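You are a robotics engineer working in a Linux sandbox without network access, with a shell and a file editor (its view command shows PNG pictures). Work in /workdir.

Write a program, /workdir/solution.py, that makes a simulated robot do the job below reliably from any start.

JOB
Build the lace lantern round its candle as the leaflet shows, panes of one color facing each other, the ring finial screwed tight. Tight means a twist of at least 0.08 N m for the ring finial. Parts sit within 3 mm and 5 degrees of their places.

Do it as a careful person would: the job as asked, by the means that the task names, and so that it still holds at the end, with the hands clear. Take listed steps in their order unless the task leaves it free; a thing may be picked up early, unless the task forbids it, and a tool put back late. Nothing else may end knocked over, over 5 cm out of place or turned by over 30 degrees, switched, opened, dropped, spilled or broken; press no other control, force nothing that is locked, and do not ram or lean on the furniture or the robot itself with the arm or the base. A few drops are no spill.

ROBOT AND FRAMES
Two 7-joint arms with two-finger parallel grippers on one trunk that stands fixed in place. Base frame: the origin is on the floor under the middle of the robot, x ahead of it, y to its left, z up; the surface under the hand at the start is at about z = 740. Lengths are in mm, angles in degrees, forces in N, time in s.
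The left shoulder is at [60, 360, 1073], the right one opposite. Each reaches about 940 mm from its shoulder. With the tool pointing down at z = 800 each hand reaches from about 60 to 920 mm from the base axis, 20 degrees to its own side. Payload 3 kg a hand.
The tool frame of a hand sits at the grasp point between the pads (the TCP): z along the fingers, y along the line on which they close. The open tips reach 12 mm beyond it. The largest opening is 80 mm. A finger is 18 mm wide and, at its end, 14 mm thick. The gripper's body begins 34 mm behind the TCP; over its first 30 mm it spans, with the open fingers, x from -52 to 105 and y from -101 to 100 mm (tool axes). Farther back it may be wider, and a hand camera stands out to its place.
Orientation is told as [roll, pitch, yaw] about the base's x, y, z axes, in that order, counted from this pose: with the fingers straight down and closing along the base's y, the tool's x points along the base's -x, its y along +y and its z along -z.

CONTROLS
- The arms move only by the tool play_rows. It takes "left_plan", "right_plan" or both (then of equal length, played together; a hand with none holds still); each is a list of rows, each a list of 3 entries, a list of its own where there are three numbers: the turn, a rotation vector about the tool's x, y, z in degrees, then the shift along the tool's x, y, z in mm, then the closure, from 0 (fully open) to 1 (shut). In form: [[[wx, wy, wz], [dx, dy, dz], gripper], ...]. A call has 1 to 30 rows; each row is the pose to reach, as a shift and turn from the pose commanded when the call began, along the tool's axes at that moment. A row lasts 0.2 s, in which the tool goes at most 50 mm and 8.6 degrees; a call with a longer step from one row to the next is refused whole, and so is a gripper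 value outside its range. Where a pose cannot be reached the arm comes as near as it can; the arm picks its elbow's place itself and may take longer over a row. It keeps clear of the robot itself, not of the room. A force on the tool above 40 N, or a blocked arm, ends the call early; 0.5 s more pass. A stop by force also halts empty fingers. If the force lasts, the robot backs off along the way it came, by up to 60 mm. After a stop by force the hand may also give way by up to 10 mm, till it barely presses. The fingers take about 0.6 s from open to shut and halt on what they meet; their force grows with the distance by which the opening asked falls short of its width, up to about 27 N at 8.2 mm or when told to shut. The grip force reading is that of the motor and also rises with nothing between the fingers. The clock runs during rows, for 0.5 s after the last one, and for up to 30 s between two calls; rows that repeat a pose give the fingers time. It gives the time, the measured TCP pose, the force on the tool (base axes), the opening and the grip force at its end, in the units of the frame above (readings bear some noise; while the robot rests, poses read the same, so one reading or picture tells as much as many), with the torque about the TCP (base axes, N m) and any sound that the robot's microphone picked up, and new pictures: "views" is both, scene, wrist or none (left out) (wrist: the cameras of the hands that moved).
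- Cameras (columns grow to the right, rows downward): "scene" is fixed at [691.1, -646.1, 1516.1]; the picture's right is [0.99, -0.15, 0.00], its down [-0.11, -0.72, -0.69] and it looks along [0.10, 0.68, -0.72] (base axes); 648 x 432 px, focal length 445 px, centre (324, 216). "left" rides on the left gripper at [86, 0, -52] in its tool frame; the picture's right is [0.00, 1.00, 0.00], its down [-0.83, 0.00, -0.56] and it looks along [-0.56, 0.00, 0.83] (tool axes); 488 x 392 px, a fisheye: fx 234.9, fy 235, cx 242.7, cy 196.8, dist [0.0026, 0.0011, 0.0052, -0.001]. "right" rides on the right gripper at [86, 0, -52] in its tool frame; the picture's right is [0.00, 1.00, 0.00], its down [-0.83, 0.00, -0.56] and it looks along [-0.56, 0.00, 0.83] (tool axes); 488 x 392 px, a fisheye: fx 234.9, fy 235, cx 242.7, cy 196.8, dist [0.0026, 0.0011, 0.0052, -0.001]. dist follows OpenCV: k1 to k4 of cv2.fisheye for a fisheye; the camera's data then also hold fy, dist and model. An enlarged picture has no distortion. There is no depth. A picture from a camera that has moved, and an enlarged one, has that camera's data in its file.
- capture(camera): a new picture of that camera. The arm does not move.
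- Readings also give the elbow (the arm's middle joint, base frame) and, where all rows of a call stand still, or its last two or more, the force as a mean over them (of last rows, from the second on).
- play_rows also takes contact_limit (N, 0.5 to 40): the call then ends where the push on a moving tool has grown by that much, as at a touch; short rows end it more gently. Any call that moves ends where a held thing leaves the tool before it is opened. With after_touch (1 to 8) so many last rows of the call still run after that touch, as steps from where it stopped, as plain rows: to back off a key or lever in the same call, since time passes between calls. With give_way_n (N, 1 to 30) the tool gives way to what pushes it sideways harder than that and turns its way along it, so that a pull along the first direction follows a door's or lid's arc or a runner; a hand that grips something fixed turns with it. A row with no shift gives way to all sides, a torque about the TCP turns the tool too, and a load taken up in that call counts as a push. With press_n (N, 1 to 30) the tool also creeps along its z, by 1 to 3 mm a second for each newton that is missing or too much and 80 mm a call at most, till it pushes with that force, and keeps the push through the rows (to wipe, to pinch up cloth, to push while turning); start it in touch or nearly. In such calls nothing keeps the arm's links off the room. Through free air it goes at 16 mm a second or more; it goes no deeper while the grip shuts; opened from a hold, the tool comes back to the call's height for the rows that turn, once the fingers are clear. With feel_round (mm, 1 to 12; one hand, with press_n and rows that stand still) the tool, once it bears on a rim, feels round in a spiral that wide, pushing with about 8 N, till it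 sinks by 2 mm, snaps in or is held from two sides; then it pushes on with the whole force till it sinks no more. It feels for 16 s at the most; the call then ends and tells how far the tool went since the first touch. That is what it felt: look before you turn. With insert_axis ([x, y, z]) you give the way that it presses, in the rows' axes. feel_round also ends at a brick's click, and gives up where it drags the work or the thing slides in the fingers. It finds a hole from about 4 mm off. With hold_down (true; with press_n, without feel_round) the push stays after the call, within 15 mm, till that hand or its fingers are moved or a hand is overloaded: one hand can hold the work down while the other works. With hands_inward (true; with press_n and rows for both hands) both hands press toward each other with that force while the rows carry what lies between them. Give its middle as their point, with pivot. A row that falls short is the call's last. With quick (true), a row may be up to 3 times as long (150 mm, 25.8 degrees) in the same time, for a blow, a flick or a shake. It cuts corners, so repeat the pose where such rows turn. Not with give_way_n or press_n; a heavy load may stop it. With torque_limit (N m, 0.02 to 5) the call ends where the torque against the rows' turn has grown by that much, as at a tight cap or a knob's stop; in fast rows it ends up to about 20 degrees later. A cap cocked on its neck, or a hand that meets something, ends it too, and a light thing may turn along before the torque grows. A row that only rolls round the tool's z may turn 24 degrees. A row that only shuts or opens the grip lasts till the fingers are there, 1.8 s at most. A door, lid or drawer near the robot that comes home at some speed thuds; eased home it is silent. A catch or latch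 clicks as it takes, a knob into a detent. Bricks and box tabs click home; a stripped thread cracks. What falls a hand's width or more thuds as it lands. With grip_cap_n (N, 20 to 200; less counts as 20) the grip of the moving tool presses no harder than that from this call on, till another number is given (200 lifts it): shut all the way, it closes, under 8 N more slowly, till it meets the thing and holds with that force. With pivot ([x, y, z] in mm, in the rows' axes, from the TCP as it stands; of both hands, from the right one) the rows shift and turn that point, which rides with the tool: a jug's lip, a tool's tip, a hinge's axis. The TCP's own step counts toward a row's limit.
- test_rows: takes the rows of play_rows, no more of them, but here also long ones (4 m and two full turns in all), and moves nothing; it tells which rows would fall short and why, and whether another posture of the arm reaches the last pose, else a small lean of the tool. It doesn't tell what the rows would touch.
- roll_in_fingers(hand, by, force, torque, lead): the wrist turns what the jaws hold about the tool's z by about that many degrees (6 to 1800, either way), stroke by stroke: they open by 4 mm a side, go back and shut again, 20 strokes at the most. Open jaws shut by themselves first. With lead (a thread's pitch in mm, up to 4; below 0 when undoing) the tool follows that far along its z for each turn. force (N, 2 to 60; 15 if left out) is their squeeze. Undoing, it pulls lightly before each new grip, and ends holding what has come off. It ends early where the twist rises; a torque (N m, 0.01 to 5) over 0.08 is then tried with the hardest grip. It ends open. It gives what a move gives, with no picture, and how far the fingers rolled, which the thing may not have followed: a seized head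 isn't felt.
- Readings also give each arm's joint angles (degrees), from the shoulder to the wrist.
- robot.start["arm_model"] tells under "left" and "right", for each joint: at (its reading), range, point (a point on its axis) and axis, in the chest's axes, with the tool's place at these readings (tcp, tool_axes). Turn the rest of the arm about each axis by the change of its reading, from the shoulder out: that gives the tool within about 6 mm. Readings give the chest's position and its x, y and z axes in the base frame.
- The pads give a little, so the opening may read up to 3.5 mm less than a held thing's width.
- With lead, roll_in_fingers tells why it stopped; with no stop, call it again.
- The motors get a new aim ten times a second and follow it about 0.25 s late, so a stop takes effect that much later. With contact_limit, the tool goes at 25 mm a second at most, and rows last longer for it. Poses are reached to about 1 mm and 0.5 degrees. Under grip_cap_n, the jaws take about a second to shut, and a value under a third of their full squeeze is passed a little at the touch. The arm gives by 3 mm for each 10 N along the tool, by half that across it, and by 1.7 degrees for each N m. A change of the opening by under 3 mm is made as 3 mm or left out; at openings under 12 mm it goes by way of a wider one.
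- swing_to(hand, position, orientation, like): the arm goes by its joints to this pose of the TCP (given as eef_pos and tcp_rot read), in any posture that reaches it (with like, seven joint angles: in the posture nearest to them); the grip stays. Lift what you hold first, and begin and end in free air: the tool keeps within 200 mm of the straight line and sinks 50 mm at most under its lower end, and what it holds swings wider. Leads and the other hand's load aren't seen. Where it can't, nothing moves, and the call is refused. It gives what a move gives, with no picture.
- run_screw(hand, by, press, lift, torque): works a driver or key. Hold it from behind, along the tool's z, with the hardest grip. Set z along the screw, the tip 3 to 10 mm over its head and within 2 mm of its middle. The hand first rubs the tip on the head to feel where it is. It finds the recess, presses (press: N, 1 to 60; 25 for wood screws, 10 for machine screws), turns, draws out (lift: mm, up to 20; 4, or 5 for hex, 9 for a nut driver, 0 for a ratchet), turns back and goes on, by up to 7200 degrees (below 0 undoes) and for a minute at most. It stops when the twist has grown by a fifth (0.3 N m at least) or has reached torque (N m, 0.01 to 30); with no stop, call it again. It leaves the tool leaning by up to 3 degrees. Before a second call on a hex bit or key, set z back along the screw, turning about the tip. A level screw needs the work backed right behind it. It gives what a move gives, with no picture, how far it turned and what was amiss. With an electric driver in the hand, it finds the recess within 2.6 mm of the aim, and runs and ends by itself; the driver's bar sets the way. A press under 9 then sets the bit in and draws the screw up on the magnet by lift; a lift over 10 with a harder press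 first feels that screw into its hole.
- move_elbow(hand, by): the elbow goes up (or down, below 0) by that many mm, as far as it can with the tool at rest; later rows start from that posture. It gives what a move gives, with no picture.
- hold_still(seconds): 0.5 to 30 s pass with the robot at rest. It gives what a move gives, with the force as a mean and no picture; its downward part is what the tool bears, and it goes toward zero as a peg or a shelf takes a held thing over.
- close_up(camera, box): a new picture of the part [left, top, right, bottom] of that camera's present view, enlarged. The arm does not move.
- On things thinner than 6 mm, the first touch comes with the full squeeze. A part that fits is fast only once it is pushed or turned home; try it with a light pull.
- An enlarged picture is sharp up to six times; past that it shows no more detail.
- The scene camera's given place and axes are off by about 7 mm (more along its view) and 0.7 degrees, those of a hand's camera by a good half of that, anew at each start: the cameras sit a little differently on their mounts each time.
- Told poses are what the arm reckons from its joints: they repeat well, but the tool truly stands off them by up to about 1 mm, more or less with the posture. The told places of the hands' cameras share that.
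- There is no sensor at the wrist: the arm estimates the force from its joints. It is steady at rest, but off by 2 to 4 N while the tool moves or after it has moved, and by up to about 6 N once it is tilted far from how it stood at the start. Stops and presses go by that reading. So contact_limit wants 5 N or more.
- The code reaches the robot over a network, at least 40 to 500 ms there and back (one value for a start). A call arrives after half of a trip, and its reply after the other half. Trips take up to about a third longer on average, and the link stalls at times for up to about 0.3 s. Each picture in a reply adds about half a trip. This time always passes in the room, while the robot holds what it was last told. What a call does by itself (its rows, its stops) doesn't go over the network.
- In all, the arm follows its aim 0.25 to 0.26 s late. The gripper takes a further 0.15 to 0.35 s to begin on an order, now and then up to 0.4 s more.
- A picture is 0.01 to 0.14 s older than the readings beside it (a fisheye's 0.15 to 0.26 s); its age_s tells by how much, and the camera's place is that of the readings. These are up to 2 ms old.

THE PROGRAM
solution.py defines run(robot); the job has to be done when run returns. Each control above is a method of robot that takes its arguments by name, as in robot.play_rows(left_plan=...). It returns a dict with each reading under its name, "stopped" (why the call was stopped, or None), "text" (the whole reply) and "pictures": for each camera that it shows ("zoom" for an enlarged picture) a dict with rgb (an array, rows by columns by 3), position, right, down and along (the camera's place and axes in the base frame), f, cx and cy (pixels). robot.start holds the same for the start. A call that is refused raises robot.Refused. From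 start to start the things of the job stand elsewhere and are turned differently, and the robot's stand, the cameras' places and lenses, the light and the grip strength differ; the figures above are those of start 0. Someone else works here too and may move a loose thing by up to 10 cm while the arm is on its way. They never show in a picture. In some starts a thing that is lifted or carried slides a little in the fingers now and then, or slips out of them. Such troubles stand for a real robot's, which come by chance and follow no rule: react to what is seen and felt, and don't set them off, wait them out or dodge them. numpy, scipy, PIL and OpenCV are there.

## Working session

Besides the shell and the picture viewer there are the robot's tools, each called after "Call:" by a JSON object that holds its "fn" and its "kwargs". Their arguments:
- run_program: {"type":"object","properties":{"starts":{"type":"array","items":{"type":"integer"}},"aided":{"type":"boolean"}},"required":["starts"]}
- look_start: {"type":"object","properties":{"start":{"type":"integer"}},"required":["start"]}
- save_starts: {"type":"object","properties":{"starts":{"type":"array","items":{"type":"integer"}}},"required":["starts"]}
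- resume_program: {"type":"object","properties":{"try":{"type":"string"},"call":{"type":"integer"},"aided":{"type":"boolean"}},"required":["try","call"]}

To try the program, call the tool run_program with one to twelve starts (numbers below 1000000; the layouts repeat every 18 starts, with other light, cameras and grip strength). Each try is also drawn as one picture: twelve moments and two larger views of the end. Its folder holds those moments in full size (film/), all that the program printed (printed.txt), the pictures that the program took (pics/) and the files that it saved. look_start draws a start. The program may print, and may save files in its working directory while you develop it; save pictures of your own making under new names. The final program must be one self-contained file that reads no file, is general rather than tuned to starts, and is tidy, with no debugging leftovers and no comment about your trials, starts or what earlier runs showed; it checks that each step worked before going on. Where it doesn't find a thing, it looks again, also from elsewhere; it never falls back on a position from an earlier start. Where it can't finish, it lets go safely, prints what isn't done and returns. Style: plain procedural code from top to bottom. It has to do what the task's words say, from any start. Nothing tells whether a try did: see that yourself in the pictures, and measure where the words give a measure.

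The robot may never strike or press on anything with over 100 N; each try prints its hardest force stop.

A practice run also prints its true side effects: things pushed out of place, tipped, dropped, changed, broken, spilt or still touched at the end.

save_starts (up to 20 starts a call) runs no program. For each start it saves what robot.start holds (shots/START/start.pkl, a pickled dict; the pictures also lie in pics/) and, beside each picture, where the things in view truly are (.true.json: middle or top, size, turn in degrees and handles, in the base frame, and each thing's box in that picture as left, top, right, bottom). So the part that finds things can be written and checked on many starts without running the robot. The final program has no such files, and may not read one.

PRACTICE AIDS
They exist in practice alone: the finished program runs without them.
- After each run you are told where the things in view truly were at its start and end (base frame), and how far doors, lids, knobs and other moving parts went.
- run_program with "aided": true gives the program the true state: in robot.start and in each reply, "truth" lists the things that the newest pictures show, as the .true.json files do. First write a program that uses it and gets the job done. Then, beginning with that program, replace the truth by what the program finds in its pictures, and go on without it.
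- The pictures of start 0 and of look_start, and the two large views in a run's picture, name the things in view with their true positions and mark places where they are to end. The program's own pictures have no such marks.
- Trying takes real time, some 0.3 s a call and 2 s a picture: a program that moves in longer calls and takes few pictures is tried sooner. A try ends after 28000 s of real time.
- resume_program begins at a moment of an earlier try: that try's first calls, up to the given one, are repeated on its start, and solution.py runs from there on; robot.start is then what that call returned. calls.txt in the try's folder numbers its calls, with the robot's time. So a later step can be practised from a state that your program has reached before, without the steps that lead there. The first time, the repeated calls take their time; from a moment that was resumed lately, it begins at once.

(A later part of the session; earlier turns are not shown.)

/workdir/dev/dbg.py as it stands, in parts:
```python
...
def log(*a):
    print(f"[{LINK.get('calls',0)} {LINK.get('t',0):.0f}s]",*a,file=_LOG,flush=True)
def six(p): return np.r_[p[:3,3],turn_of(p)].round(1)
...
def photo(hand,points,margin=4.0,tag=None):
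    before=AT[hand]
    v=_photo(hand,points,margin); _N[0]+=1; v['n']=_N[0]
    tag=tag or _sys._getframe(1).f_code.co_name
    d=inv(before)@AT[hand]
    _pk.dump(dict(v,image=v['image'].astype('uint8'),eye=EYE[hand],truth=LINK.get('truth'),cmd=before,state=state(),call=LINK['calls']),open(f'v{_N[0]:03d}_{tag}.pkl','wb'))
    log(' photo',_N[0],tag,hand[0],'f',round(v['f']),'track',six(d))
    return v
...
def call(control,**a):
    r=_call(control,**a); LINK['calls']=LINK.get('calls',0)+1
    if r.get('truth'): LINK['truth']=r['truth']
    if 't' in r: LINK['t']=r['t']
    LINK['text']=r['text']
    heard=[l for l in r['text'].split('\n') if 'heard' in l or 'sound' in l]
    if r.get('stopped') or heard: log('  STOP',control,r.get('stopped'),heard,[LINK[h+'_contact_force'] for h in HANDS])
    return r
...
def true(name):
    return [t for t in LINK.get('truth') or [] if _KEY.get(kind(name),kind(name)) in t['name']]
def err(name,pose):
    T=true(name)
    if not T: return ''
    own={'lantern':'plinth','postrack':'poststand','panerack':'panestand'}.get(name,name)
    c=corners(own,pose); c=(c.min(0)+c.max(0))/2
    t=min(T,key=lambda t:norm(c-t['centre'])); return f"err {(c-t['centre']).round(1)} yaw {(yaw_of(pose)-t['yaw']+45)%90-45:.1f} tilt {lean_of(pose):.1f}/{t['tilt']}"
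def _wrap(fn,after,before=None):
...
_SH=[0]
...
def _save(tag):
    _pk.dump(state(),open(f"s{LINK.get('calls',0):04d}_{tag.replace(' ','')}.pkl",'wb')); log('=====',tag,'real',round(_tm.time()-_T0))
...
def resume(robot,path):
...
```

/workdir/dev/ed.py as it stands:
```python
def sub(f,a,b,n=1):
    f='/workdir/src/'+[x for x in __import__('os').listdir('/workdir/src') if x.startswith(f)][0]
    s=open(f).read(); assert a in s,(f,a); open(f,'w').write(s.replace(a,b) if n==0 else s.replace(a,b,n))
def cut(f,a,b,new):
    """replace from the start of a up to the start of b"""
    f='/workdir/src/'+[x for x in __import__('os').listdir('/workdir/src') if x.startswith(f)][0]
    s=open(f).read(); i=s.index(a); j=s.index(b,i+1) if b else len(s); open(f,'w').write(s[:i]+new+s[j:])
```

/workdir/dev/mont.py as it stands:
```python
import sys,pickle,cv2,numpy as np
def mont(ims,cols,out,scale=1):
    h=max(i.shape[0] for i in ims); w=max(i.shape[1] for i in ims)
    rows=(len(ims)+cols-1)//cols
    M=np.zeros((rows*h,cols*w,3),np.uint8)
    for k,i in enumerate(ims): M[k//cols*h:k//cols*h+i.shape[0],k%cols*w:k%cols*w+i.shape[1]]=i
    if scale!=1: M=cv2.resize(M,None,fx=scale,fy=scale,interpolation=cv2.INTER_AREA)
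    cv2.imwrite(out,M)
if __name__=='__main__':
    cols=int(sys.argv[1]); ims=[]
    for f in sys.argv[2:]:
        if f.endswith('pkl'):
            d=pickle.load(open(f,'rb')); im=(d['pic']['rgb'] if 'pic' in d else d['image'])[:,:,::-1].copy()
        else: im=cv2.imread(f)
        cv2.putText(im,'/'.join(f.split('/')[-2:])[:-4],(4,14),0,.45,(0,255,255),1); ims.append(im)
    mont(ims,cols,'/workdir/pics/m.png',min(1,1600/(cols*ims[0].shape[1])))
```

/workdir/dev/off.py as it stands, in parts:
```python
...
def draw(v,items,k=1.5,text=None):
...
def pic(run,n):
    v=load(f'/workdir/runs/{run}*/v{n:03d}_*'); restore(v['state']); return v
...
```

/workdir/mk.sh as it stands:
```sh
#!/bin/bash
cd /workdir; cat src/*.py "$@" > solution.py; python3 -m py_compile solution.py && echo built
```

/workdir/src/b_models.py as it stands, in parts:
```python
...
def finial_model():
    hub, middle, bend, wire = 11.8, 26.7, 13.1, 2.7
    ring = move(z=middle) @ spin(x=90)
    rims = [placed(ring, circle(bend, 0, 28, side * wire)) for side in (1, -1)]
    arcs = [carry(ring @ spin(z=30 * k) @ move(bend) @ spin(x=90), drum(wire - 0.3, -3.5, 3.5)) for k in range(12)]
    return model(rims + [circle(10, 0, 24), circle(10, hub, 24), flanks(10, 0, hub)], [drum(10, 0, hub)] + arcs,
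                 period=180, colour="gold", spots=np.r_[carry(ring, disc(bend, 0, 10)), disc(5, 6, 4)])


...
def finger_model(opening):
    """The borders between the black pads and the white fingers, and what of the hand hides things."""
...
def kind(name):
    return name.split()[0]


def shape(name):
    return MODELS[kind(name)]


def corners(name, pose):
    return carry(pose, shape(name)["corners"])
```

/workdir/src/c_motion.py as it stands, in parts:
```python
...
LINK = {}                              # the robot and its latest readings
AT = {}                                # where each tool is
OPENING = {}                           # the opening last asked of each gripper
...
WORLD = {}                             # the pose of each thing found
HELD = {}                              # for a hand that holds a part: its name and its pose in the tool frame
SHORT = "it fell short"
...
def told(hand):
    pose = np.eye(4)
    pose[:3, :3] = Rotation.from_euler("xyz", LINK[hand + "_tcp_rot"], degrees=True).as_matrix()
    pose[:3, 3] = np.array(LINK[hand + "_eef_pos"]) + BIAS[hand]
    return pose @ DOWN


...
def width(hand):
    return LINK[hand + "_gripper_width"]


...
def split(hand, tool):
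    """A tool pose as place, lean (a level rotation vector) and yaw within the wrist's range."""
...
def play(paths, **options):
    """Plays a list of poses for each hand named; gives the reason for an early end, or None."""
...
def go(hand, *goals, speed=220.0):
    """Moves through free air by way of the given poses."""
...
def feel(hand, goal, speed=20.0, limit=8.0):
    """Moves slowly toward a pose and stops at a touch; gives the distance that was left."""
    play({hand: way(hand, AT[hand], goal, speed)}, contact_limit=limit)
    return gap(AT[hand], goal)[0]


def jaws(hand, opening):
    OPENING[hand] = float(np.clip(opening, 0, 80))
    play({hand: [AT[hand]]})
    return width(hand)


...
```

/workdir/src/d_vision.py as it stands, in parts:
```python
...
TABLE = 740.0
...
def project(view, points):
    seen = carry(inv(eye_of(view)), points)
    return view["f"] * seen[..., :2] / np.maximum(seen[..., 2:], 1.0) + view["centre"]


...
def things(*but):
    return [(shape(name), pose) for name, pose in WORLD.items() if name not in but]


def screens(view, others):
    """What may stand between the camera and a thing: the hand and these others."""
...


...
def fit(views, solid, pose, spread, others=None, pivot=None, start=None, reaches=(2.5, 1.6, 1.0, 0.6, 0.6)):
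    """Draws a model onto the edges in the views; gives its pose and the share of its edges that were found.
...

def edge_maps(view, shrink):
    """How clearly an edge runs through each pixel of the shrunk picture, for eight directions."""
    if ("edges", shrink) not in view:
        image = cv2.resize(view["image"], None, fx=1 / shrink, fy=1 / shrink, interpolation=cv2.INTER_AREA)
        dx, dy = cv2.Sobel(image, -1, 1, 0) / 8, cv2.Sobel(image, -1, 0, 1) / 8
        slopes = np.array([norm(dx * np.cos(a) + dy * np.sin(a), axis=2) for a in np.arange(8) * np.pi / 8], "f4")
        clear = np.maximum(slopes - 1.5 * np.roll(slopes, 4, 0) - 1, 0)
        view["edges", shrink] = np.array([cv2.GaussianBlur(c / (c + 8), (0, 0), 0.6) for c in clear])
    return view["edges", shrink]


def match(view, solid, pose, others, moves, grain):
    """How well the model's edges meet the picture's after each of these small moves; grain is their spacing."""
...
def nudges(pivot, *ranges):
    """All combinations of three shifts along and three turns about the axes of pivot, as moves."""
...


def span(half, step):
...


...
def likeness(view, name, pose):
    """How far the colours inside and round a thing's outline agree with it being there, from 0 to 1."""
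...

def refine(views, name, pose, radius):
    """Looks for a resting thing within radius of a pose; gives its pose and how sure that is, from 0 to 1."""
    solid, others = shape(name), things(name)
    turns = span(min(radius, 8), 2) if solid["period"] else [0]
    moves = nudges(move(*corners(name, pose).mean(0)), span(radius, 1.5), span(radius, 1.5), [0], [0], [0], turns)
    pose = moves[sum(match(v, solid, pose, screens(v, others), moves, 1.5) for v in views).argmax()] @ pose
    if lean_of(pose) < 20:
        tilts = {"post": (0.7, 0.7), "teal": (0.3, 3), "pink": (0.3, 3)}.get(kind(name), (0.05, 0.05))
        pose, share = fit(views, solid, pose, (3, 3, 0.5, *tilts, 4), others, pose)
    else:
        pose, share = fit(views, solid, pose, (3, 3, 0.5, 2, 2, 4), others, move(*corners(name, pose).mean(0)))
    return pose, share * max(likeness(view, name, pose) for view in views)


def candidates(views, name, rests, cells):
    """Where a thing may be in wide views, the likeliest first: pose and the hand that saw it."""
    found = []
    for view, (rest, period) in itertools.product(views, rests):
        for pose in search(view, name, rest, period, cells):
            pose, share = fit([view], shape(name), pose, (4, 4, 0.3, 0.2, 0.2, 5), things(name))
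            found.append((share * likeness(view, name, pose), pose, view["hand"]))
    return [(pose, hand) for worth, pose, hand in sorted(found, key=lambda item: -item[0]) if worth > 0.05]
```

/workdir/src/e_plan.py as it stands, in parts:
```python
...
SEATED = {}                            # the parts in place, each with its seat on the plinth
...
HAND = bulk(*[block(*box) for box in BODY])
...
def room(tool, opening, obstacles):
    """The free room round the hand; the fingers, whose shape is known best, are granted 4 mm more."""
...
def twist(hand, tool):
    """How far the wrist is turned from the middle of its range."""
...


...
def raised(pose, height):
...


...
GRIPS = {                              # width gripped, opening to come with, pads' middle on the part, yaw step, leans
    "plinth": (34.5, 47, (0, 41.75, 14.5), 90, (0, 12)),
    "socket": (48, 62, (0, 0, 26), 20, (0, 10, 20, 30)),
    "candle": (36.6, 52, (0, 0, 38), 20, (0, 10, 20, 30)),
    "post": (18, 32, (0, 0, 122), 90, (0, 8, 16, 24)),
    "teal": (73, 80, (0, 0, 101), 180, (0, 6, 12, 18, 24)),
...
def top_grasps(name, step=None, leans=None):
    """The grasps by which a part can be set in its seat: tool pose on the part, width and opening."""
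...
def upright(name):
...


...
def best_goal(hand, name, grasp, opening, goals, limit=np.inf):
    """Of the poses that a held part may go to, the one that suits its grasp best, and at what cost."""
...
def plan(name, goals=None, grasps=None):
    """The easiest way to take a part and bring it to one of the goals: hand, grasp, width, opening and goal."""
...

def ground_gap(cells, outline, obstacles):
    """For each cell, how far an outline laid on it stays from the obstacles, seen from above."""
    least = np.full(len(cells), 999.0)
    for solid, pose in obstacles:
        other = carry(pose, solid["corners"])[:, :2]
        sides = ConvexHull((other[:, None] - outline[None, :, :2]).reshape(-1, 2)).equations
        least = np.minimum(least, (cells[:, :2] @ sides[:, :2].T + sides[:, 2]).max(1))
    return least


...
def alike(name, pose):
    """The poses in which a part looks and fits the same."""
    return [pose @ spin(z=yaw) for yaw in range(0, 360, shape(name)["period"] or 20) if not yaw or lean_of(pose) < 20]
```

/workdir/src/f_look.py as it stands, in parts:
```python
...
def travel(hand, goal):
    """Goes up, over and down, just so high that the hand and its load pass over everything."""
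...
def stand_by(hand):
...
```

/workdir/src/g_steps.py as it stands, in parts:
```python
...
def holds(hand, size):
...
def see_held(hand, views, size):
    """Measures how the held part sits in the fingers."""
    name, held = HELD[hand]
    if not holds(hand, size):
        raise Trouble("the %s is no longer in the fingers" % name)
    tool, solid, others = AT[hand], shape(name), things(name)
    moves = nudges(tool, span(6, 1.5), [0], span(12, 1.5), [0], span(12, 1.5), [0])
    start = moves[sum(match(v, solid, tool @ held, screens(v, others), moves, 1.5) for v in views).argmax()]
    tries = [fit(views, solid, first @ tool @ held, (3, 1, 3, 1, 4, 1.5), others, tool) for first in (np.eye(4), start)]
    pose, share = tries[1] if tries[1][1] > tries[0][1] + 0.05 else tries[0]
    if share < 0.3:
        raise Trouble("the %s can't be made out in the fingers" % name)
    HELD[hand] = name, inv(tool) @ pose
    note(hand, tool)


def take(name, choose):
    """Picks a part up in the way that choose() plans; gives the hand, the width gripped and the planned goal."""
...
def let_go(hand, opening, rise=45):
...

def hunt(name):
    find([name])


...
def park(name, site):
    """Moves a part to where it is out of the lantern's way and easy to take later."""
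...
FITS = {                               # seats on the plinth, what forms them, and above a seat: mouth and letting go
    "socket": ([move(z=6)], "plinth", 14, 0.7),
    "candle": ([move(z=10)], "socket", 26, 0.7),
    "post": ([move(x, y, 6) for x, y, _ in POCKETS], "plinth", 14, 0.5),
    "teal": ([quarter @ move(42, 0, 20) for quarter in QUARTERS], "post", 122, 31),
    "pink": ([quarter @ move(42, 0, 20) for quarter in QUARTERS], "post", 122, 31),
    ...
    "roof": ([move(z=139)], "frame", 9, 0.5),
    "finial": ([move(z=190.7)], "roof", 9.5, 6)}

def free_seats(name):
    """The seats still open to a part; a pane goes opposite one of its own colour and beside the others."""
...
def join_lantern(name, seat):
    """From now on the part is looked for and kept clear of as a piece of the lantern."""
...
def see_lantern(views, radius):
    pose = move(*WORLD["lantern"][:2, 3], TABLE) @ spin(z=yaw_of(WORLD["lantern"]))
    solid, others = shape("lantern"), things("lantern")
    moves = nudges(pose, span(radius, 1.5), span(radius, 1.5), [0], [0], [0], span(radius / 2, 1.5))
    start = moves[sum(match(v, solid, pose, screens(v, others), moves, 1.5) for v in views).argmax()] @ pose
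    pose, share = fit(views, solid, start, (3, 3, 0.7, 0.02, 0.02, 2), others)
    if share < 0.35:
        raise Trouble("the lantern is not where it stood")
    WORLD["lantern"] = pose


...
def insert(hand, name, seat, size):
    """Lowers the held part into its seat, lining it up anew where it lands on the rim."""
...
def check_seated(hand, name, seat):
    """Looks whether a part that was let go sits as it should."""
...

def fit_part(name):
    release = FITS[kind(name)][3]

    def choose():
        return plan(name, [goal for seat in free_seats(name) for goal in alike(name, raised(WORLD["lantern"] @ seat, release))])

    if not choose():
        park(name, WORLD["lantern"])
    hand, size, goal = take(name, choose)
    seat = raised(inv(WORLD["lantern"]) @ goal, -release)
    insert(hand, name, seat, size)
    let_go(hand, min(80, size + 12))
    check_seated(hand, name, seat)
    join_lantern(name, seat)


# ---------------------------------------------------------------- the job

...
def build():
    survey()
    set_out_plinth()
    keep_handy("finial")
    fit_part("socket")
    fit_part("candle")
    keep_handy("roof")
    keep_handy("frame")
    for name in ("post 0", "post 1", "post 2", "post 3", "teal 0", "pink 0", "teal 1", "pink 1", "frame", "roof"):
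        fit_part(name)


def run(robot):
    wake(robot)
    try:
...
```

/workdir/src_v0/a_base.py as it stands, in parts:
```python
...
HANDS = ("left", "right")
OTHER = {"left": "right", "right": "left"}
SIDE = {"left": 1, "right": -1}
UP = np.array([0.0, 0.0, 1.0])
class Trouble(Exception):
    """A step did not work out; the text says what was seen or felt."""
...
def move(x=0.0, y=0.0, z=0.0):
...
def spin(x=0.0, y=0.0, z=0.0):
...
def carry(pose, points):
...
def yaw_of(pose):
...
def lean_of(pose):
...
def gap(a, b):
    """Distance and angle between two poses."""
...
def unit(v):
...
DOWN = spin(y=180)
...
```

```bash
cd /workdir/dev; python3 - <<'EOF'
from ed import *
sub('e','''def ground_gap(''','''def meeting(giver):
    """Where a hand can offer its part so that the other takes it by the top: pose, grasp, width and opening."""
    (name, held), options = HELD[giver], []
    for grasp, size, opening in top_grasps(name, leans=[0]):
        between = held @ grasp
        if abs(between[1, 1]) < 0.9 and kind(name) != "finial" or room(raised(between, 0), opening, [(HAND, np.eye(4))], -999) < 5:
            continue
        down, across = unit(between[:3, 2] + UP), unit(between[:3, 2] - UP) * SIDE[giver]
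        turned = np.eye(4)
        turned[:3, :3] = np.cross(across, -down), across, -down
        for azimuth in (0, 20, -20):
            tool = move(560, 0, 1020) @ spin(z=azimuth) @ turned
            cost = max(abs(twist(giver, tool)), abs(twist(OTHER[giver], tool @ between))) + abs(azimuth)
            options.append((cost, tool, grasp, size, opening))
    return min(options, key=lambda option: option[0])[1:]


def ground_gap(''')
sub('e','''        if abs(between[1, 1]) < 0.9 and kind(name) != "finial" or room(raised(between, 0), opening, [(HAND, np.eye(4))], -999) < 5:
            continue
''','''        if kind(name) != "finial" and abs(between[1, 1]) < 0.98:
            continue
''')
sub('d','''def edge_maps(''','''def best_fit(views, solid, pose, spread, others, pivot, moves):
    """Fits a model from where it is thought to be, and from where one of these moves matches it best."""
    start = moves[sum(match(view, solid, pose, screens(view, others), moves, 1.5) for view in views).argmax()]
    near, far = [fit(views, solid, first @ pose, spread, others, first @ pivot) for first in (np.eye(4), start)]
    return far if far[1] > near[1] + 0.03 else near


def edge_maps(''')
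cut('d','def refine(','def candidates','''def refine(views, name, pose, radius):
    """Looks for a resting thing within radius of a pose; gives its pose and how sure that is, from 0 to 1."""
    middle = move(*corners(name, pose).mean(0))
    turns = span(min(radius, 8), 2) if shape(name)["period"] else [0]
    moves = nudges(middle, span(radius, 1.5), span(radius, 1.5), [0], [0], [0], turns)
    tilts = {"post": (0.7, 0.7), "teal": (0.3, 3), "pink": (0.3, 3)}.get(kind(name), (0.05, 0.05))
    pivot, tilts = (pose, tilts) if lean_of(pose) < 20 else (middle, (2, 2))
    pose, share = best_fit(views, shape(name), pose, (3, 3, 0.5, *tilts, 4), things(name), pivot, moves)
    return pose, share * max(likeness(view, name, pose) for view in views)


''')
cut('g','    tool, solid, others = AT[hand]','    if share < 0.3:','''    tool = AT[hand]
    moves = nudges(tool, span(6, 1.5), [0], span(12, 1.5), [0], span(12, 1.5), [0])
    pose, share = best_fit(views, shape(name), tool @ held, (3, 1, 3, 1, 4, 1.5), things(name), tool, moves)
''')
cut('g','    solid, others = shape("lantern")','    if share < 0.35:','''    moves = nudges(pose, span(radius, 1.5), span(radius, 1.5), [0], [0], [0], span(radius / 2, 1.5))
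    pose, share = best_fit(views, shape("lantern"), pose, (3, 3, 0.7, 0.02, 0.02, 2), things("lantern"), pose, moves)
''')
sub('g','''def hunt(name):''','''def hand_over(giver, size):
    """Passes a part that was lying to the other hand, which takes it by its top; gives the width now gripped."""
    taker, name = OTHER[giver], HELD[giver][0]
    offer, grasp, new_size, OPENING[taker] = meeting(giver)
    travel(giver, offer)
    see_held(giver, [photo(giver, corners(name, WORLD[name]))], size)
    for back in (70, 28):
        go(taker, WORLD[name] @ grasp @ move(z=-back))
        view = photo(taker, corners(name, WORLD[name]), 12)
        pivot = move(*corners(name, WORLD[name]).mean(0))
        moves = nudges(pivot, span(4.5, 1.5), span(4.5, 1.5), span(4.5, 1.5), [0], [0], [0])
        fingers = [(finger_model(width(giver)), AT[giver])]
        pose, share = best_fit([view], shape(name), WORLD[name], (2, 2, 2, 1.5, 1.5, 1.5), fingers, pivot, moves)
        if share < 0.3:
            raise Trouble("the %s can't be made out in the other hand" % name)
        WORLD[name] = pose
    go(taker, WORLD[name] @ grasp @ move(z=-25), speed=60)
    feel(taker, WORLD[name] @ grasp, 25)
    jaws(taker, 0)
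    if not holds(taker, new_size):
        raise Trouble("the %s was missed in passing it on" % name)
    del HELD[giver]
    HELD[taker] = name, inv(AT[taker]) @ WORLD[name]
    jaws(giver, min(80, size + 16))
    go(giver, AT[giver] @ move(z=-70), speed=120)
    stand_by(giver)
    return new_size


def hunt(name):''')
cut('g','def fit_part(name):','# ---------------------------------------------------------------- the job','''def bring_to_seat(name):
    """Takes a part and lowers it into a free seat; gives the hand, the seat and the width gripped."""
    release = FITS[kind(name)][3]

    def goals():
        return [goal for seat in free_seats(name) for goal in alike(name, raised(WORLD["lantern"] @ seat, release))]

    def choose():
        return plan(name, goals() if upright(name) else None)

    if not choose():
        park(name, WORLD["lantern"])
    hand, size, goal = take(name, choose)
    if goal is None:
        hand, size = OTHER[hand], hand_over(hand, size)
        goal = best_goal(hand, name, inv(HELD[hand][1]), size + 7, goals())[1]
    seat = raised(inv(WORLD["lantern"]) @ goal, -release)
    insert(hand, name, seat, size)
    return hand, seat, size


def fit_part(name):
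    hand, seat, size = bring_to_seat(name)
    let_go(hand, min(80, size + 12))
    check_seated(hand, name, seat)
    join_lantern(name, seat)


''')
sub('b','''colour="gold", spots=np.r_[carry(ring''','''colour="gold", spots=np.r_[carry(ring''')
sub('e','''    return [pose @ spin(z=yaw) for yaw in range(0, 360, shape(name)["period"] or 20) if not yaw or lean_of(pose) < 20]''','''    step = 20 if name in ("socket", "candle", "finial") else shape(name)["period"]
    return [pose @ spin(z=yaw) for yaw in range(0, 360, step)] if lean_of(pose) < 20 else [pose]''')
EOF
cat >> dbg.py <<'EOF'
_wrap('hand_over',lambda r,g,s:_save('handed'),lambda g,s:log('== hand over',g))
_wrap('best_fit',lambda r,v,so,p,*a:(_SH.__setitem__(0,round(r[1],2)), _sys._getframe(2).f_code.co_name=='hand_over' and log('  seen',_SH[0],six(inv(p)@r[0]))))
EOF
cat > x1.py <<'EOF'
def run(robot):
    resume(robot,'021_start0/s0206')
    try:
        print(bring_to_seat('finial')[0]); _save('screw')
    except Trouble as e: print(e)
EOF
../mk.sh dev/dbg.py dev/x1.py; tail -2 ../runs/021_start0/calls.txt; ls ../runs/021_start0/s0*
```

```text
built
320 523.3 s play_rows
321 523.4 s close_up
../runs/021_start0/s0001_post0.pkl
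../runs/021_start0/s0022_post1.pkl
../runs/021_start0/s0042_post2.pkl
../runs/021_start0/s0062_post3.pkl
../runs/021_start0/s0082_teal0.pkl
../runs/021_start0/s0103_pink0.pkl
../runs/021_start0/s0123_teal1.pkl
../runs/021_start0/s0144_pink1.pkl
../runs/021_start0/s0163_frame.pkl
../runs/021_start0/s0184_roof.pkl
../runs/021_start0/s0206_finial.pkl
```

Call:
{"fn": "resume_program", "kwargs": {"try": "021_start0", "call": 321, "aided": true}}

```text
start 0: the program ran to its end; ended at 571 s after 33 calls; force stops 0; side effects: ln finial is still touched; picture: runs/022_start0/film.png
truly, at the start (base frame, mm): lantern plinth middle [769.0, -31.0, 750.0], turned -68.0 degrees; candle socket middle [878.0, -217.0, 755.0], turned -27.0 degrees; votive candle middle [789.0, 136.0, 764.0], turned 160.0 degrees; grooved post middle [796.0, 253.0, 814.0], turned -89.0 degrees; grooved post middle [744.0, 252.0, 814.0], turned -89.0 degrees; grooved post middle [692.0, 251.0, 814.0], turned -89.0 degrees; grooved post middle [640.0, 250.0, 814.0], turned -89.0 degrees; pink lace pane middle [765.0, -337.0, 799.0], turned -104.0 degrees; teal lace pane middle [715.0, -325.0, 799.0], turned -104.0 degrees; teal lace pane middle [816.0, -349.0, 799.0], turned -104.0 degrees; pink lace pane middle [866.0, -362.0, 799.0], turned -104.0 degrees; crown frame middle [639.0, 104.0, 749.0], turned -74.0 degrees; lantern roof middle [686.0, -206.0, 770.0], turned -82.0 degrees; ring finial middle [607.0, -38.0, 747.0], turned -113.0 degrees; post stand middle [718.0, 252.0, 751.0], turned 1.0 degrees; pane stand middle [793.0, -344.0, 750.0], turned -14.0 degrees
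truly, at the end (base frame, mm): lantern plinth middle [656.0, -51.0, 750.0], turned -84.0 degrees; grooved post middle [702.0, -88.0, 814.0], turned -174.0 degrees; grooved post middle [694.0, -5.0, 814.0], turned -174.0 degrees; grooved post middle [610.0, -13.0, 814.0], turned -174.0 degrees; grooved post middle [619.0, -97.0, 814.0], turned -175.0 degrees; teal lace pane middle [652.0, -9.0, 814.0], turned -174.0 degrees; teal lace pane middle [660.0, -93.0, 814.0], turned -174.0 degrees; pink lace pane middle [614.0, -56.0, 815.0], turned 95.0 degrees; crown frame middle [656.0, -50.0, 879.0], turned 6.0 degrees; lantern roof middle [656.0, -50.0, 911.0], turned 6.0 degrees; ring finial middle [656.0, -51.0, 960.0], turned 107.0 degrees; post stand middle [718.0, 251.0, 751.0], turned 1.0 degrees; pane stand middle [793.0, -344.0, 750.0], turned -14.0 degrees; lace lantern leaflet middle [1060.0, -33.0, 873.0], turned -80.0 degrees
left
```

```bash
cd /workdir; cut -c1-140 runs/022_start0/log.txt | grep -v 'photo' | sed 's/^\[[0-9]* //'; tail -1 runs/022_start0/calls.txt
```

```text
528s]   refine finial share 0.91 sure 0.91 moved [0.6 2.1] err [ 1.6 -1.9  4.2] yaw -0.7 tilt 105.4/104
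529s]   refine finial share 1.0 sure 1.0 moved [1.8 3.1] err [ 0.5 -0.6  4.1] yaw 0.9 tilt 104.2/104
532s]   feel left 0.0 F [-0.3, -1.4, 4.9]
534s]   jaws right 0 -> 19.1
535s]   took finial right lean 4 spare 51
535s] == hand over right
541s]   held finial 1.0 change [-2.  -0.3  2.2  0.2 11.3  1.1] err [ 3.2  2.4 -5.8] yaw -0.4 tilt 63.3/52
544s]   seen 0.62 [ 1.7  0.3  0.3 -0.7 -0.6 -0.2]
546s]   seen 0.65 [ 1.4 -0.   1.2 -1.6 -0.8 -1.8]
549s]   feel left 0.0 F [-1.8, -0.5, -1.5]
550s]   jaws left 0 -> 5.3
551s]   jaws right 35.6 -> 35.0
558s] ===== handed real 510
562s]   held finial 0.92 change [-0.8  0.   7.8 -1.4 -5.4 -0.2] err [ 0.8  0.8 -2.1] yaw 0.3 tilt 5.3/2
562s]   lantern 0.87 [656.28 -51.53 739.66] 6.2 err [ 0.3 -0.5 -0.3] yaw 0.2 tilt 0.0/0
562s]   seat 0.95 [ 0.3 -0.   0.4 -0.  -0.   0.3] part off [-6.1  1.  23.4 -1.1  5.2 -0.2]
564s]   held finial 0.91 change [-0.7 -0.1  0.4 -0.1  0.8  0.5] err [-0.3 -0.2 -2. ] yaw -0.1 tilt 0.8/4
564s]   lantern 0.88 [655.49 -50.56 738.45] 6.4 err [-0.5  0.4 -1.5] yaw 0.4 tilt 0.0/0
564s]   seat 0.97 [ 0.1  0.  -0.1  0.  -0.   0.1] part off [-0.3 -0.1 15.8 -0.2 -0.8 -0.6]
565s]   held finial 0.89 change [-0.  -0.1 -0.  -0.1  0.   0. ] err [-0.2 -0.8 -2.4] yaw -0.6 tilt 0.2/3
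565s]   lantern 0.86 [656.04 -51.46 739.24] 6.3 err [ 0.  -0.5 -0.8] yaw 0.3 tilt 0.0/0
565s]   seat 0.9 [ 0.2 -0.   0.1  0.  -0.   0.1] part off [ 0.4  0.1 13.5  0.1  0.2 -0. ]
570s]   feel left 0.0 F [-0.4, 2.4, 0.5]
570s]   feel left 0.0 F [-0.5, 2.3, 0.6]
570s] ===== screw real 532
354 570.5 s play_rows
```

```bash
cd /workdir/dev; ls ../runs/022_start0/v*; cat > t7.py <<'EOF'
exec(open('/workdir/dev/off.py').read())
ims=[]
for n,m in ((2,3),(3,4),(4,5),(5,6),(7,8),(8,8)):
    w=pic('022',m); H=dict(HELD); P=WORLD['finial']; v=pic('022',n)
    if n in(3,7,8): P=v['tool']@H[v['hand']][1]
    if n in(2,5): P=WORLD['finial']
    im=draw(v,[(shape('finial'),P,screens(v,[]))],1 if n<7 else 2.5)
    if n>=7:
        c=(project(v,P[:3,3]+[0,0,15])*2.5).astype(int); im=im[max(0,c[1]-244):c[1]+244,max(0,c[0]-244):c[0]+244]
    ims.append(im)
mont(ims,3,'/workdir/pics/m.png')
EOF
python3 t7.py
```

```text
../runs/022_start0/v001_sight.pkl
../runs/022_start0/v002_sight.pkl
../runs/022_start0/v003_hand_over.pkl
../runs/022_start0/v004_hand_over.pkl
../runs/022_start0/v005_hand_over.pkl
../runs/022_start0/v006_line_up.pkl
../runs/022_start0/v007_line_up.pkl
../runs/022_start0/v008_line_up.pkl
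```

View /workdir/pics/m.png

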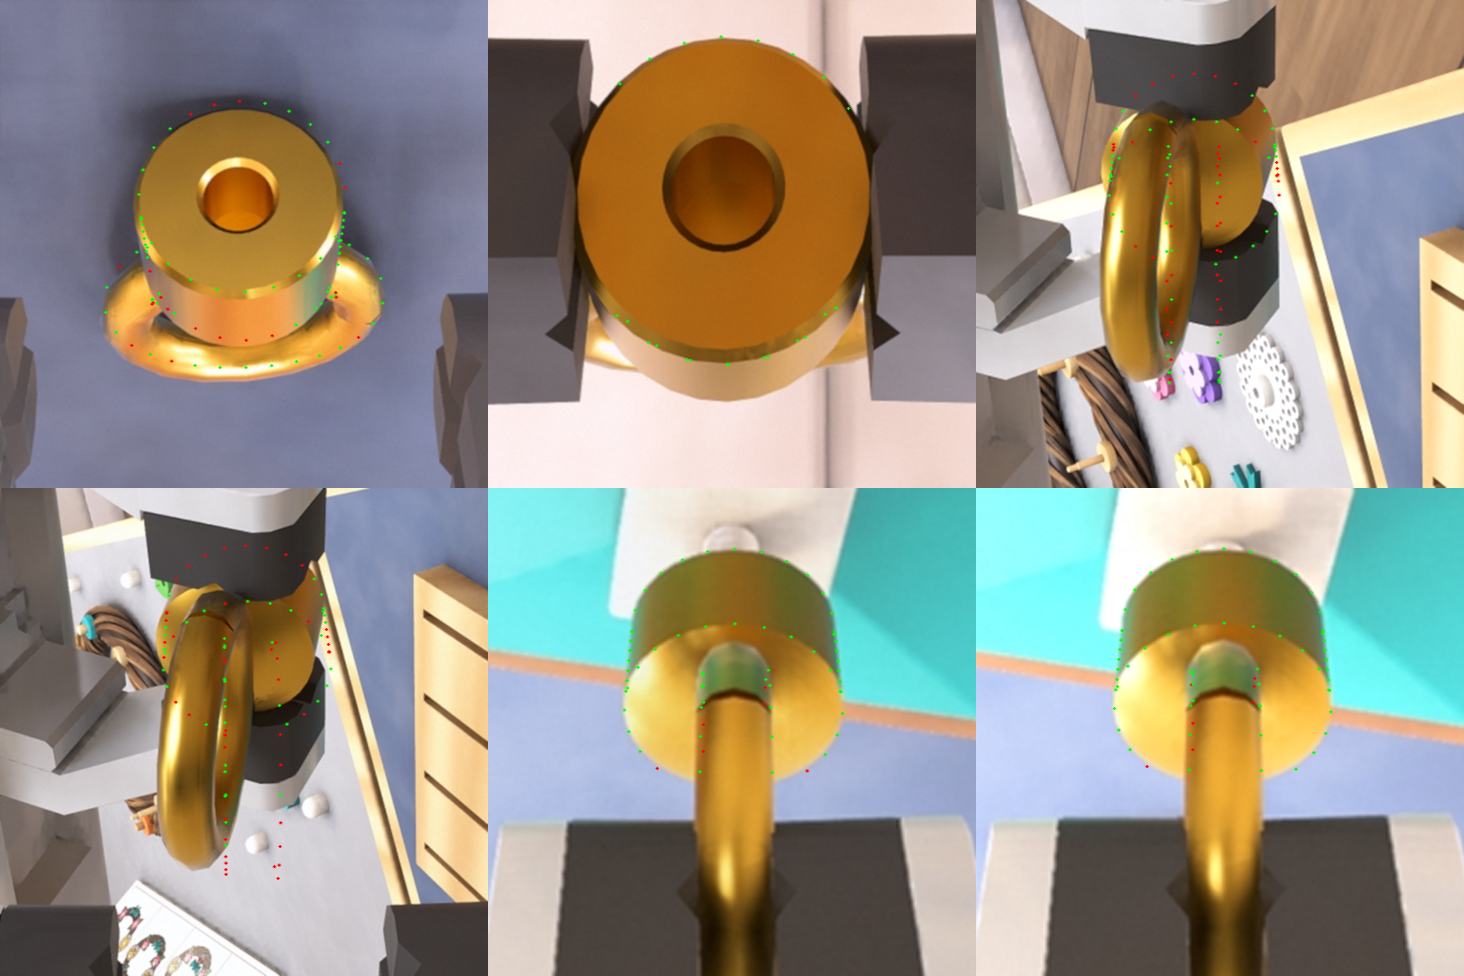

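```bash
cd /workdir/dev; python3 - <<'EOF'
from ed import *
cut('g','    see_held(giver, [photo(giver','        if share < 0.3:\n            raise Trouble("the %s can\'t be made out in the other','''    if not holds(giver, size):
        raise Trouble("the %s is no longer in the fingers" % name)
    for back, slide in ((70, 6), (28, 3)):
        go(taker, WORLD[name] @ grasp @ move(z=-back))
        view = photo(taker, corners(name, WORLD[name]), 12)
        moves = nudges(AT[giver], span(slide, 1.5), span(3, 1.5), span(slide, 1.5), [0], span(3 * slide, 3), [0])
        pose, share = best_fit([view], shape(name), WORLD[name], (2, 2, 2, 2, 3, 0.7),
                               [(finger_model(width(giver)), AT[giver])], AT[giver], moves)
''')
EOF
cat > x1.py <<'EOF'
def tr():
    call('capture',camera='scene'); return [(t['centre'][2],t['yaw']) for t in true('finial')+true('roof')+true('plinth')]
def run(robot):
    resume(robot,'022_start0/s0031')
    h='left'; axis=move(*WORLD['finial'][:3,3]); print(twist(h,AT[h]),LINK[h+'_torque'],LINK[h+'_contact_force'])
    photo(h,corners('finial',WORLD['finial']))
    def about(a,dz=0): return raised(axis@spin(z=a)@inv(axis)@AT[h],dz)
    by=twist(h,AT[h])+100
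    for i in range(15):
        o=[]
        for k in range(4):
            a=by/4; s=play({h:[about(-a*j/5,-a*j/5/360) for j in range(1,6)]+[about(-a,-a/360)]*2})
            o.append(LINK[h+'_torque'][2]); 
            if s: o.append(s[:60])
            if o[-1]!=o[-1] or (not s and abs(o[-1])>0.3): break
        print(i,'Mz',o,'F',LINK[h+'_contact_force'],'w',width(h),'z',round(AT[h][2,3],1),tr())
        if s or abs(o[-1])>0.3: break
        jaws(h,48); HELD.pop(h,None); by=180
        play({h:[about(20*j) for j in range(1,10)]}); m0=LINK[h+'_torque'][2]; jaws(h,0); print('   back',m0,LINK[h+'_torque'][2],LINK['calls'])
EOF
ls ../runs/022_start0/s0*; ../mk.sh dev/dbg.py dev/x1.py
```

```text
../runs/022_start0/s0021_handed.pkl
../runs/022_start0/s0031_screw.pkl
built
```

Call:
{"fn": "resume_program", "kwargs": {"try": "022_start0", "call": 354, "aided": true}}

```text
start 0: the program ran to its end; ended at 753 s after 117 calls; force stops 0; side effects: ln finial is still touched; picture: runs/023_start0/film.png
truly, at the start (base frame, mm): lantern plinth middle [769.0, -31.0, 750.0], turned -68.0 degrees; candle socket middle [878.0, -217.0, 755.0], turned -27.0 degrees; votive candle middle [789.0, 136.0, 764.0], turned 160.0 degrees; grooved post middle [796.0, 253.0, 814.0], turned -89.0 degrees; grooved post middle [744.0, 252.0, 814.0], turned -89.0 degrees; grooved post middle [692.0, 251.0, 814.0], turned -89.0 degrees; grooved post middle [640.0, 250.0, 814.0], turned -89.0 degrees; pink lace pane middle [765.0, -337.0, 799.0], turned -104.0 degrees; teal lace pane middle [715.0, -325.0, 799.0], turned -104.0 degrees; teal lace pane middle [816.0, -349.0, 799.0], turned -104.0 degrees; pink lace pane middle [866.0, -362.0, 799.0], turned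 -104.0 degrees; crown frame middle [639.0, 104.0, 749.0], turned -74.0 degrees; lantern roof middle [686.0, -206.0, 770.0], turned -82.0 degrees; ring finial middle [607.0, -38.0, 747.0], turned -113.0 degrees; post stand middle [718.0, 252.0, 751.0], turned 1.0 degrees; pane stand middle [793.0, -344.0, 750.0], turned -14.0 degrees
truly, at the end (base frame, mm): lantern plinth middle [658.0, -50.0, 750.0], turned 175.0 degrees; grooved post middle [611.0, -87.0, 814.0], turned 84.0 degrees; grooved post middle [695.0, -97.0, 814.0], turned 84.0 degrees; grooved post middle [704.0, -13.0, 814.0], turned 83.0 degrees; grooved post middle [621.0, -4.0, 814.0], turned 83.0 degrees; pink lace pane middle [654.0, -92.0, 814.0], turned -6.0 degrees; teal lace pane middle [700.0, -55.0, 815.0], turned 84.0 degrees; teal lace pane middle [616.0, -46.0, 814.0], turned 84.0 degrees; crown frame middle [658.0, -51.0, 879.0], turned -98.0 degrees; lantern roof middle [658.0, -51.0, 910.0], turned -99.0 degrees; ring finial middle [658.0, -51.0, 953.0], turned 2.0 degrees; post stand middle [718.0, 251.0, 751.0], turned 1.0 degrees; pane stand middle [793.0, -344.0, 750.0], turned -14.0 degrees; lace lantern leaflet middle [1060.0, -33.0, 873.0], turned -80.0 degrees
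6.191527937159947 [-0.39, -0.1, -0.05] [-0.5, 2.3, 0.6]
0 Mz [-0.08, 0.11, 0.16, 0.07] F [-0.2, 1.0, 0.3] w 5.3 z 981.7 [(959.0, 1.0), (910.0, 4.0), (750.0, -84.0)]
   back 0.08 0.05 11
1 Mz [-0.1, 0.09, -0.02, 0.0] F [0.8, 0.6, -0.4] w 5.3 z 981.2 [(958.0, -179.0), (910.0, 4.0), (750.0, -84.0)]
   back 0.02 0.2 20
2 Mz [0.03, -0.02, 0.0, -0.08] F [0.9, 1.0, -0.4] w 5.3 z 980.7 [(958.0, 1.0), (909.0, 4.0), (750.0, -84.0)]
   back 0.1 0.02 29
3 Mz [-0.03, -0.12, 0.06, 0.0] F [1.1, 1.2, -1.0] w 5.3 z 980.2 [(957.0, -179.0), (910.0, 3.0), (750.0, -84.0)]
   back 0.0 0.01 38
4 Mz [-0.06, 0.04, 0.0, -0.02] F [0.5, 0.9, 0.1] w 5.3 z 979.7 [(957.0, 1.0), (910.0, 4.0), (750.0, -84.0)]
   back 0.22 0.16 47
5 Mz [0.04, -0.07, -0.07, -0.11] F [-1.1, 2.3, -1.1] w 5.3 z 979.2 [(956.0, -179.0), (910.0, 4.0), (750.0, -84.0)]
   back 0.09 0.08 56
6 Mz [0.01, 0.01, -0.03, -0.05] F [-0.6, 0.7, -1.1] w 5.3 z 978.7 [(956.0, 1.0), (910.0, 4.0), (750.0, -84.0)]
   back -0.11 0.0 65
7 Mz [-0.07, -0.05, -0.18, 0.02] F [-0.9, 0.5, 1.0] w 5.3 z 978.2 [(955.0, -179.0), (910.0, 4.0), (750.0, -84.0)]
   back -0.06 -0.11 74
8 Mz [0.03, 0.03, -0.04, 0.04] F [0.1, 1.2, -0.6] w 5.3 z 977.7 [(955.0, 1.0), (910.0, 4.0), (750.0, -84.0)]
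   back -0.08 0.04 83
9 Mz [0.12, -0.07, -0.02, -0.01] F [0.4, 1.6, 0.0] w 5.3 z 977.2 [(954.0, -179.0), (910.0, 4.0), (750.0, -84.0)]
   back -0.09 -0.13 92
10 Mz [-0.02, 0.12, 0.03, -0.01] F [0.8, 1.2, 1.7] w 5.4 z 976.7 [(954.0, 1.0), (910.0, 3.0), (750.0, -84.0)]
   back -0.14 -0.1 101
11 Mz [0.01, -0.05, 0.12, -0.01] F [-1.5, 0.8, 0.0] w 5.3 z 976.2 [(953.0, -179.0), (910.0, 3.0), (750.0, -85.0)]
   back -0.09 0.02 110
12 Mz [-0.19, 0.29, 0.03, 0.35] F [-0.1, 0.8, 3.0] w 5.4 z 975.7 [(953.0, 2.0), (910.0, -99.0), (750.0, 175.0)]
```

```bash
cd /workdir/dev; sed -n '463,468p' ../runs/023_start0/calls.txt; cat > x1.py <<'EOF'
def tr():
    call('capture',camera='scene'); return [int(t['yaw']) for t in true('finial')+true('roof')+true('frame')+true('plinth')]
def run(robot):
    resume(robot,'022_start0/s0031')
    h='left'; axis=move(*WORLD['finial'][:3,3]); HELD.clear(); print(twist(h,AT[h]),width(h),tr())
    def about(a,dz=0): return raised(axis@spin(z=a)@inv(axis)@AT[h],dz)
    def turn(a,n,show=True,**k):
        M=[]
        for i in range(n):
            s=play({h:[about(-a/2),about(-a)]},**k); M.append(LINK[h+'_torque'][2])
            if s or 'heard' in LINK['text']: print(s,[l for l in LINK['text'].split('\n') if 'heard' in l])
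        print('turn',a,n,'mean',np.mean(M).round(2),'sd',np.std(M).round(2),'Fz',LINK[h+'_contact_force'][2],'w',width(h),tr())
    turn(4,14)
    for i in range(8): turn(2,2)
    turn(2,20)
    M=[]
    for i in range(12): call('hold_still',seconds=.5); M.append(LINK[h+'_torque'][2])
    print('still',M)
    print(LINK['text'][:900])
    for i in range(4): turn(-2,3)
    turn(2,15)
    for dz in (2,2,2):
        play({h:[raised(AT[h],-dz)]}); turn(2,10)
EOF
../mk.sh dev/dbg.py dev/x1.py
```

```text
463 740.0 s play_rows
464 742.2 s play_rows
465 743.0 s play_rows
466 744.6 s play_rows
467 746.6 s play_rows
468 748.7 s play_rows
built
```

Call:
{"fn": "resume_program", "kwargs": {"try": "023_start0", "call": 466, "aided": true}}

```text
start 0: the program ran to its end; ended at 872 s after 144 calls; force stops 0; side effects: ln finial is still touched; picture: runs/024_start0/film.png
truly, at the start (base frame, mm): lantern plinth middle [769.0, -31.0, 750.0], turned -68.0 degrees; candle socket middle [878.0, -217.0, 755.0], turned -27.0 degrees; votive candle middle [789.0, 136.0, 764.0], turned 160.0 degrees; grooved post middle [796.0, 253.0, 814.0], turned -89.0 degrees; grooved post middle [744.0, 252.0, 814.0], turned -89.0 degrees; grooved post middle [692.0, 251.0, 814.0], turned -89.0 degrees; grooved post middle [640.0, 250.0, 814.0], turned -89.0 degrees; pink lace pane middle [765.0, -337.0, 799.0], turned -104.0 degrees; teal lace pane middle [715.0, -325.0, 799.0], turned -104.0 degrees; teal lace pane middle [816.0, -349.0, 799.0], turned -104.0 degrees; pink lace pane middle [866.0, -362.0, 799.0], turned -104.0 degrees; crown frame middle [639.0, 104.0, 749.0], turned -74.0 degrees; lantern roof middle [686.0, -206.0, 770.0], turned -82.0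 degrees; ring finial middle [607.0, -38.0, 747.0], turned -113.0 degrees; post stand middle [718.0, 252.0, 751.0], turned 1.0 degrees; pane stand middle [793.0, -344.0, 750.0], turned -14.0 degrees
truly, at the end (base frame, mm): lantern plinth middle [655.0, -51.0, 750.0], turned 169.0 degrees; grooved post middle [605.0, -83.0, 814.0], turned 77.0 degrees; grooved post middle [687.0, -101.0, 814.0], turned 77.0 degrees; grooved post middle [705.0, -19.0, 814.0], turned 77.0 degrees; grooved post middle [623.0, -1.0, 814.0], turned 77.0 degrees; pink lace pane middle [646.0, -92.0, 815.0], turned -13.0 degrees; teal lace pane middle [696.0, -60.0, 815.0], turned 77.0 degrees; teal lace pane middle [614.0, -42.0, 814.0], turned 77.0 degrees; pink lace pane middle [664.0, -10.0, 815.0], turned -13.0 degrees; crown frame middle [655.0, -51.0, 879.0], turned -104.0 degrees; lantern roof middle [655.0, -51.0, 910.0], turned -105.0 degrees; ring finial middle [655.0, -51.0, 953.0], turned -5.0 degrees; post stand middle [718.0, 251.0, 751.0], turned 1.0 degrees; pane stand middle [793.0, -344.0, 750.0], turned -14.0 degrees; lace lantern leaflet middle [1060.0, -33.0, 873.0], turned -80.0 degrees
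80.2355348659022 5.4 [-179, 4, 5, -85]
turn 4 14 mean -0.01 sd 0.09 Fz -0.1 w 5.4 [125, 3, 4, -85]
turn 2 2 mean 0.07 sd 0.01 Fz 0.0 w 5.4 [121, 2, 3, -85]
turn 2 2 mean 0.08 sd 0.0 Fz 0.2 w 5.4 [117, 2, 3, -85]
turn 2 2 mean 0.1 sd 0.0 Fz -0.6 w 5.4 [113, 2, 3, -85]
turn 2 2 mean 0.23 sd 0.06 Fz -0.4 w 5.4 [109, 2, 3, -85]
turn 2 2 mean 0.2 sd 0.02 Fz -1.0 w 5.4 [105, 2, 3, -85]
turn 2 2 mean 0.15 sd 0.09 Fz -0.8 w 5.4 [101, 1, 2, -86]
turn 2 2 mean 0.2 sd 0.04 Fz -0.5 w 5.4 [98, -3, -2, -89]
turn 2 2 mean 0.32 sd 0.09 Fz -0.2 w 5.4 [94, -7, -6, -93]
turn 2 20 mean 0.2 sd 0.07 Fz 0.6 w 5.4 [54, -47, -46, -133]
still [0.2, 0.18, 0.19, 0.18, 0.17, 0.17, 0.17, 0.17, 0.16, 0.16, 0.15, 0.15]
t: 810.4
left_eef_pos: [656.2, -51.0, 974.7]
left_tcp_rot: [-1.7, 4.4, -127.5]
left_contact_force: [-1.1, 0.5, 0.7]
left_mean force: [-1.07, 0.47, 0.69]
left_torque: [0.03, -0.33, 0.15]
left_gripper_width: 5.4
left_grasp_force: 27.1
left_joint angles: [26.7, 38.4, 12.2, 77.2, -13.0, 67.2, -85.6]
left_elbow: [284.1, 228.0, 1270.9]
right_eef_pos: [499.3, -398.9, 1090.0]
right_tcp_rot: [0.1, 0.1, -0.2]
right_contact_force: [0.6, -0.6, 1.6]
right_mean force: [0.5, -0.6, 1.65]
right_torque: [-0.1, -0.01, 0.13]
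right_gripper_width: 35.0
right_grasp_force: 0.0
right_joint angles: [-72.2, -39.4, 57.6, 134.2, 34.2, 72.9, -32.7]
right_elbow: [74.9, -180.0, 1344.9]
chest position: [-0.1, 0.1, 1073.1]
chest axes: [[1.0, 0.0, 0.0], [0.0, 1.0, 0.0], [0.0, 0.0, 1.0]]
stops so far: 1, the hardest at 40 N
turn -2 3 mean -0.02 sd 0.05 Fz 0.4 w 5.4 [58, -42, -43, -134]
turn -2 3 mean -0.19 sd 0.09 Fz 0.9 w 5.4 [64, -40, -42, -134]
turn -2 3 mean -0.03 sd 0.03 Fz -0.6 w 5.4 [70, -40, -41, -134]
turn -2 3 mean -0.07 sd 0.06 Fz -0.3 w 5.4 [76, -40, -41, -134]
turn 2 15 mean 0.14 sd 0.13 Fz -0.9 w 5.4 [48, -53, -51, -139]
turn 2 10 mean 0.28 sd 0.07 Fz 3.4 w 5.5 [29, -72, -71, -158]
turn 2 10 mean 0.39 sd 0.08 Fz 6.9 w 5.8 [10, -90, -89, -177]
turn 2 10 mean 0.41 sd 0.08 Fz 9.2 w 6.8 [-5, -105, -104, 169]
```

```bash
cd /workdir/dev; python3 - <<'EOF'
from ed import *
sub('c','    return gap(AT[hand], goal)[0]','    return gap(told(hand), goal)[0]')
sub('g','''# ---------------------------------------------------------------- the job
''','''# ---------------------------------------------------------------- the finial

THREAD, PITCH = 6.0, 1.0


def see_finial(hand):
    """Looks at the finial on its stud; gives the gap under it and how far the lantern has turned along."""
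    before = WORLD["lantern"] @ SEATED["roof"]
    view = photo(hand, np.r_[corners("roof", before), corners("finial", WORLD["finial"])])
    turns = nudges(before, [0], [0], [0], [0], [0], np.arange(-60, 29, 1.5))
    roof, share = best_fit([view], shape("roof"), before, (2, 2, 1, 0.3, 0.3, 2), things("lantern"), before, turns)
    stud = roof @ inv(SEATED["roof"]) @ FITS["finial"][0][0] @ spin(z=yaw_of(WORLD["finial"]) - yaw_of(roof))
    start = raised(stud, WORLD["finial"][2, 3] - stud[2, 3])
    heights = nudges(start, [0], [0], span(6, 1), [0], [0], [0])
    finial, more = best_fit([view], shape("finial"), start, (0.1, 0.1, 3, 1, 1, 3), [], start, heights)
    if min(share, more) < 0.4:
        raise Trouble("the finial is not seen on its stud")
    WORLD["lantern"] = move(*roof[:2, 3], TABLE) @ spin(z=yaw_of(roof @ inv(SEATED["roof"])))
    WORLD["finial"] = finial
    return finial[2, 3] - stud[2, 3], -yaw_of(inv(before) @ roof)


def turn_about(hand, point, angle, sink=0.0):
    """Turns the hand clockwise about the vertical through a point, sinking evenly."""
    axis, parts = move(*point), np.linspace(0, 1, int(abs(angle) / 14) + 3)[1:]
    stopped = play({hand: [axis @ move(z=-sink * s) @ spin(z=-angle * s) @ inv(axis) @ AT[hand] for s in parts]})
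    if stopped and stopped != SHORT:
        raise Trouble("the turning hand was stopped: " + stopped)


def regrip(hand):
    """Lets go of the ring, goes back half a turn and grips it again."""
    jaws(hand, 44)
    HELD.pop(hand, None)
    upright_finial = move(*WORLD["finial"][:3, 3]) @ spin(z=yaw_of(AT[hand] @ DOWN))
    go(hand, upright_finial @ top_grasps("finial")[0][0], speed=60)
    turn_about(hand, WORLD["finial"][:3, 3], -180)
    jaws(hand, 0)
    if not holds(hand, GRIPS["finial"][0]):
        raise Trouble("the finial's ring was missed")


def screw_tight(hand):
    """Screws the finial down till it drags the whole lantern round on the mat, which takes about 0.2 N m."""
    turned = 0.0
    opening = see_finial(hand)[0]
    while turned < 360 * (THREAD / PITCH + 4):
        if twist(hand, AT[hand]) < -75:
            regrip(hand)
        remaining = 360 * (min(opening, THREAD - PITCH * turned / 360) - 0.5) / PITCH
        angle = min(max(remaining, 30), twist(hand, AT[hand]) + 105)
        turn_about(hand, WORLD["finial"][:3, 3], angle, PITCH * angle / 360)
        WORLD["finial"] = move(*WORLD["finial"][:3, 3]) @ spin(z=yaw_of(AT[hand] @ DOWN))
        turned += angle
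        opening, dragged = see_finial(hand)
        if dragged > 10 and opening < 1.5:
            return
        if dragged > 10 and angle <= 30:
            raise Trouble("the finial binds %.1f mm short of its seat" % opening)
    raise Trouble("the finial does not get tight")


def fit_finial():
    hand, _, _ = bring_to_seat("finial")
    screw_tight(hand)
    let_go(hand, 44)


# ---------------------------------------------------------------- the job
''')
sub('g','''"frame", "roof"):
        fit_part(name)
''','''"frame", "roof"):
        fit_part(name)
    fit_finial()
    for hand in HANDS:
        stand_by(hand)
''')
sub('g','"roof", 9.5, 6)','"roof", 9.5, 5)')
EOF
cat >> dbg.py <<'EOF'
_wrap('see_finial',lambda r,h:log('  finial gap',np.round(r,1),_SH[0],'twist',round(twist(h,AT[h])),err('finial',WORLD['finial']),'F',LINK[h+'_contact_force']))
_wrap('fit_finial',None,lambda:_save('finial'))
EOF
cat > x1.py <<'EOF'
def run(robot):
    resume(robot,'021_start0/s0206')
    try:
        fit_finial()
    except Trouble as e: print(e)
EOF
../mk.sh dev/dbg.py dev/x1.py
```

```text
built
```

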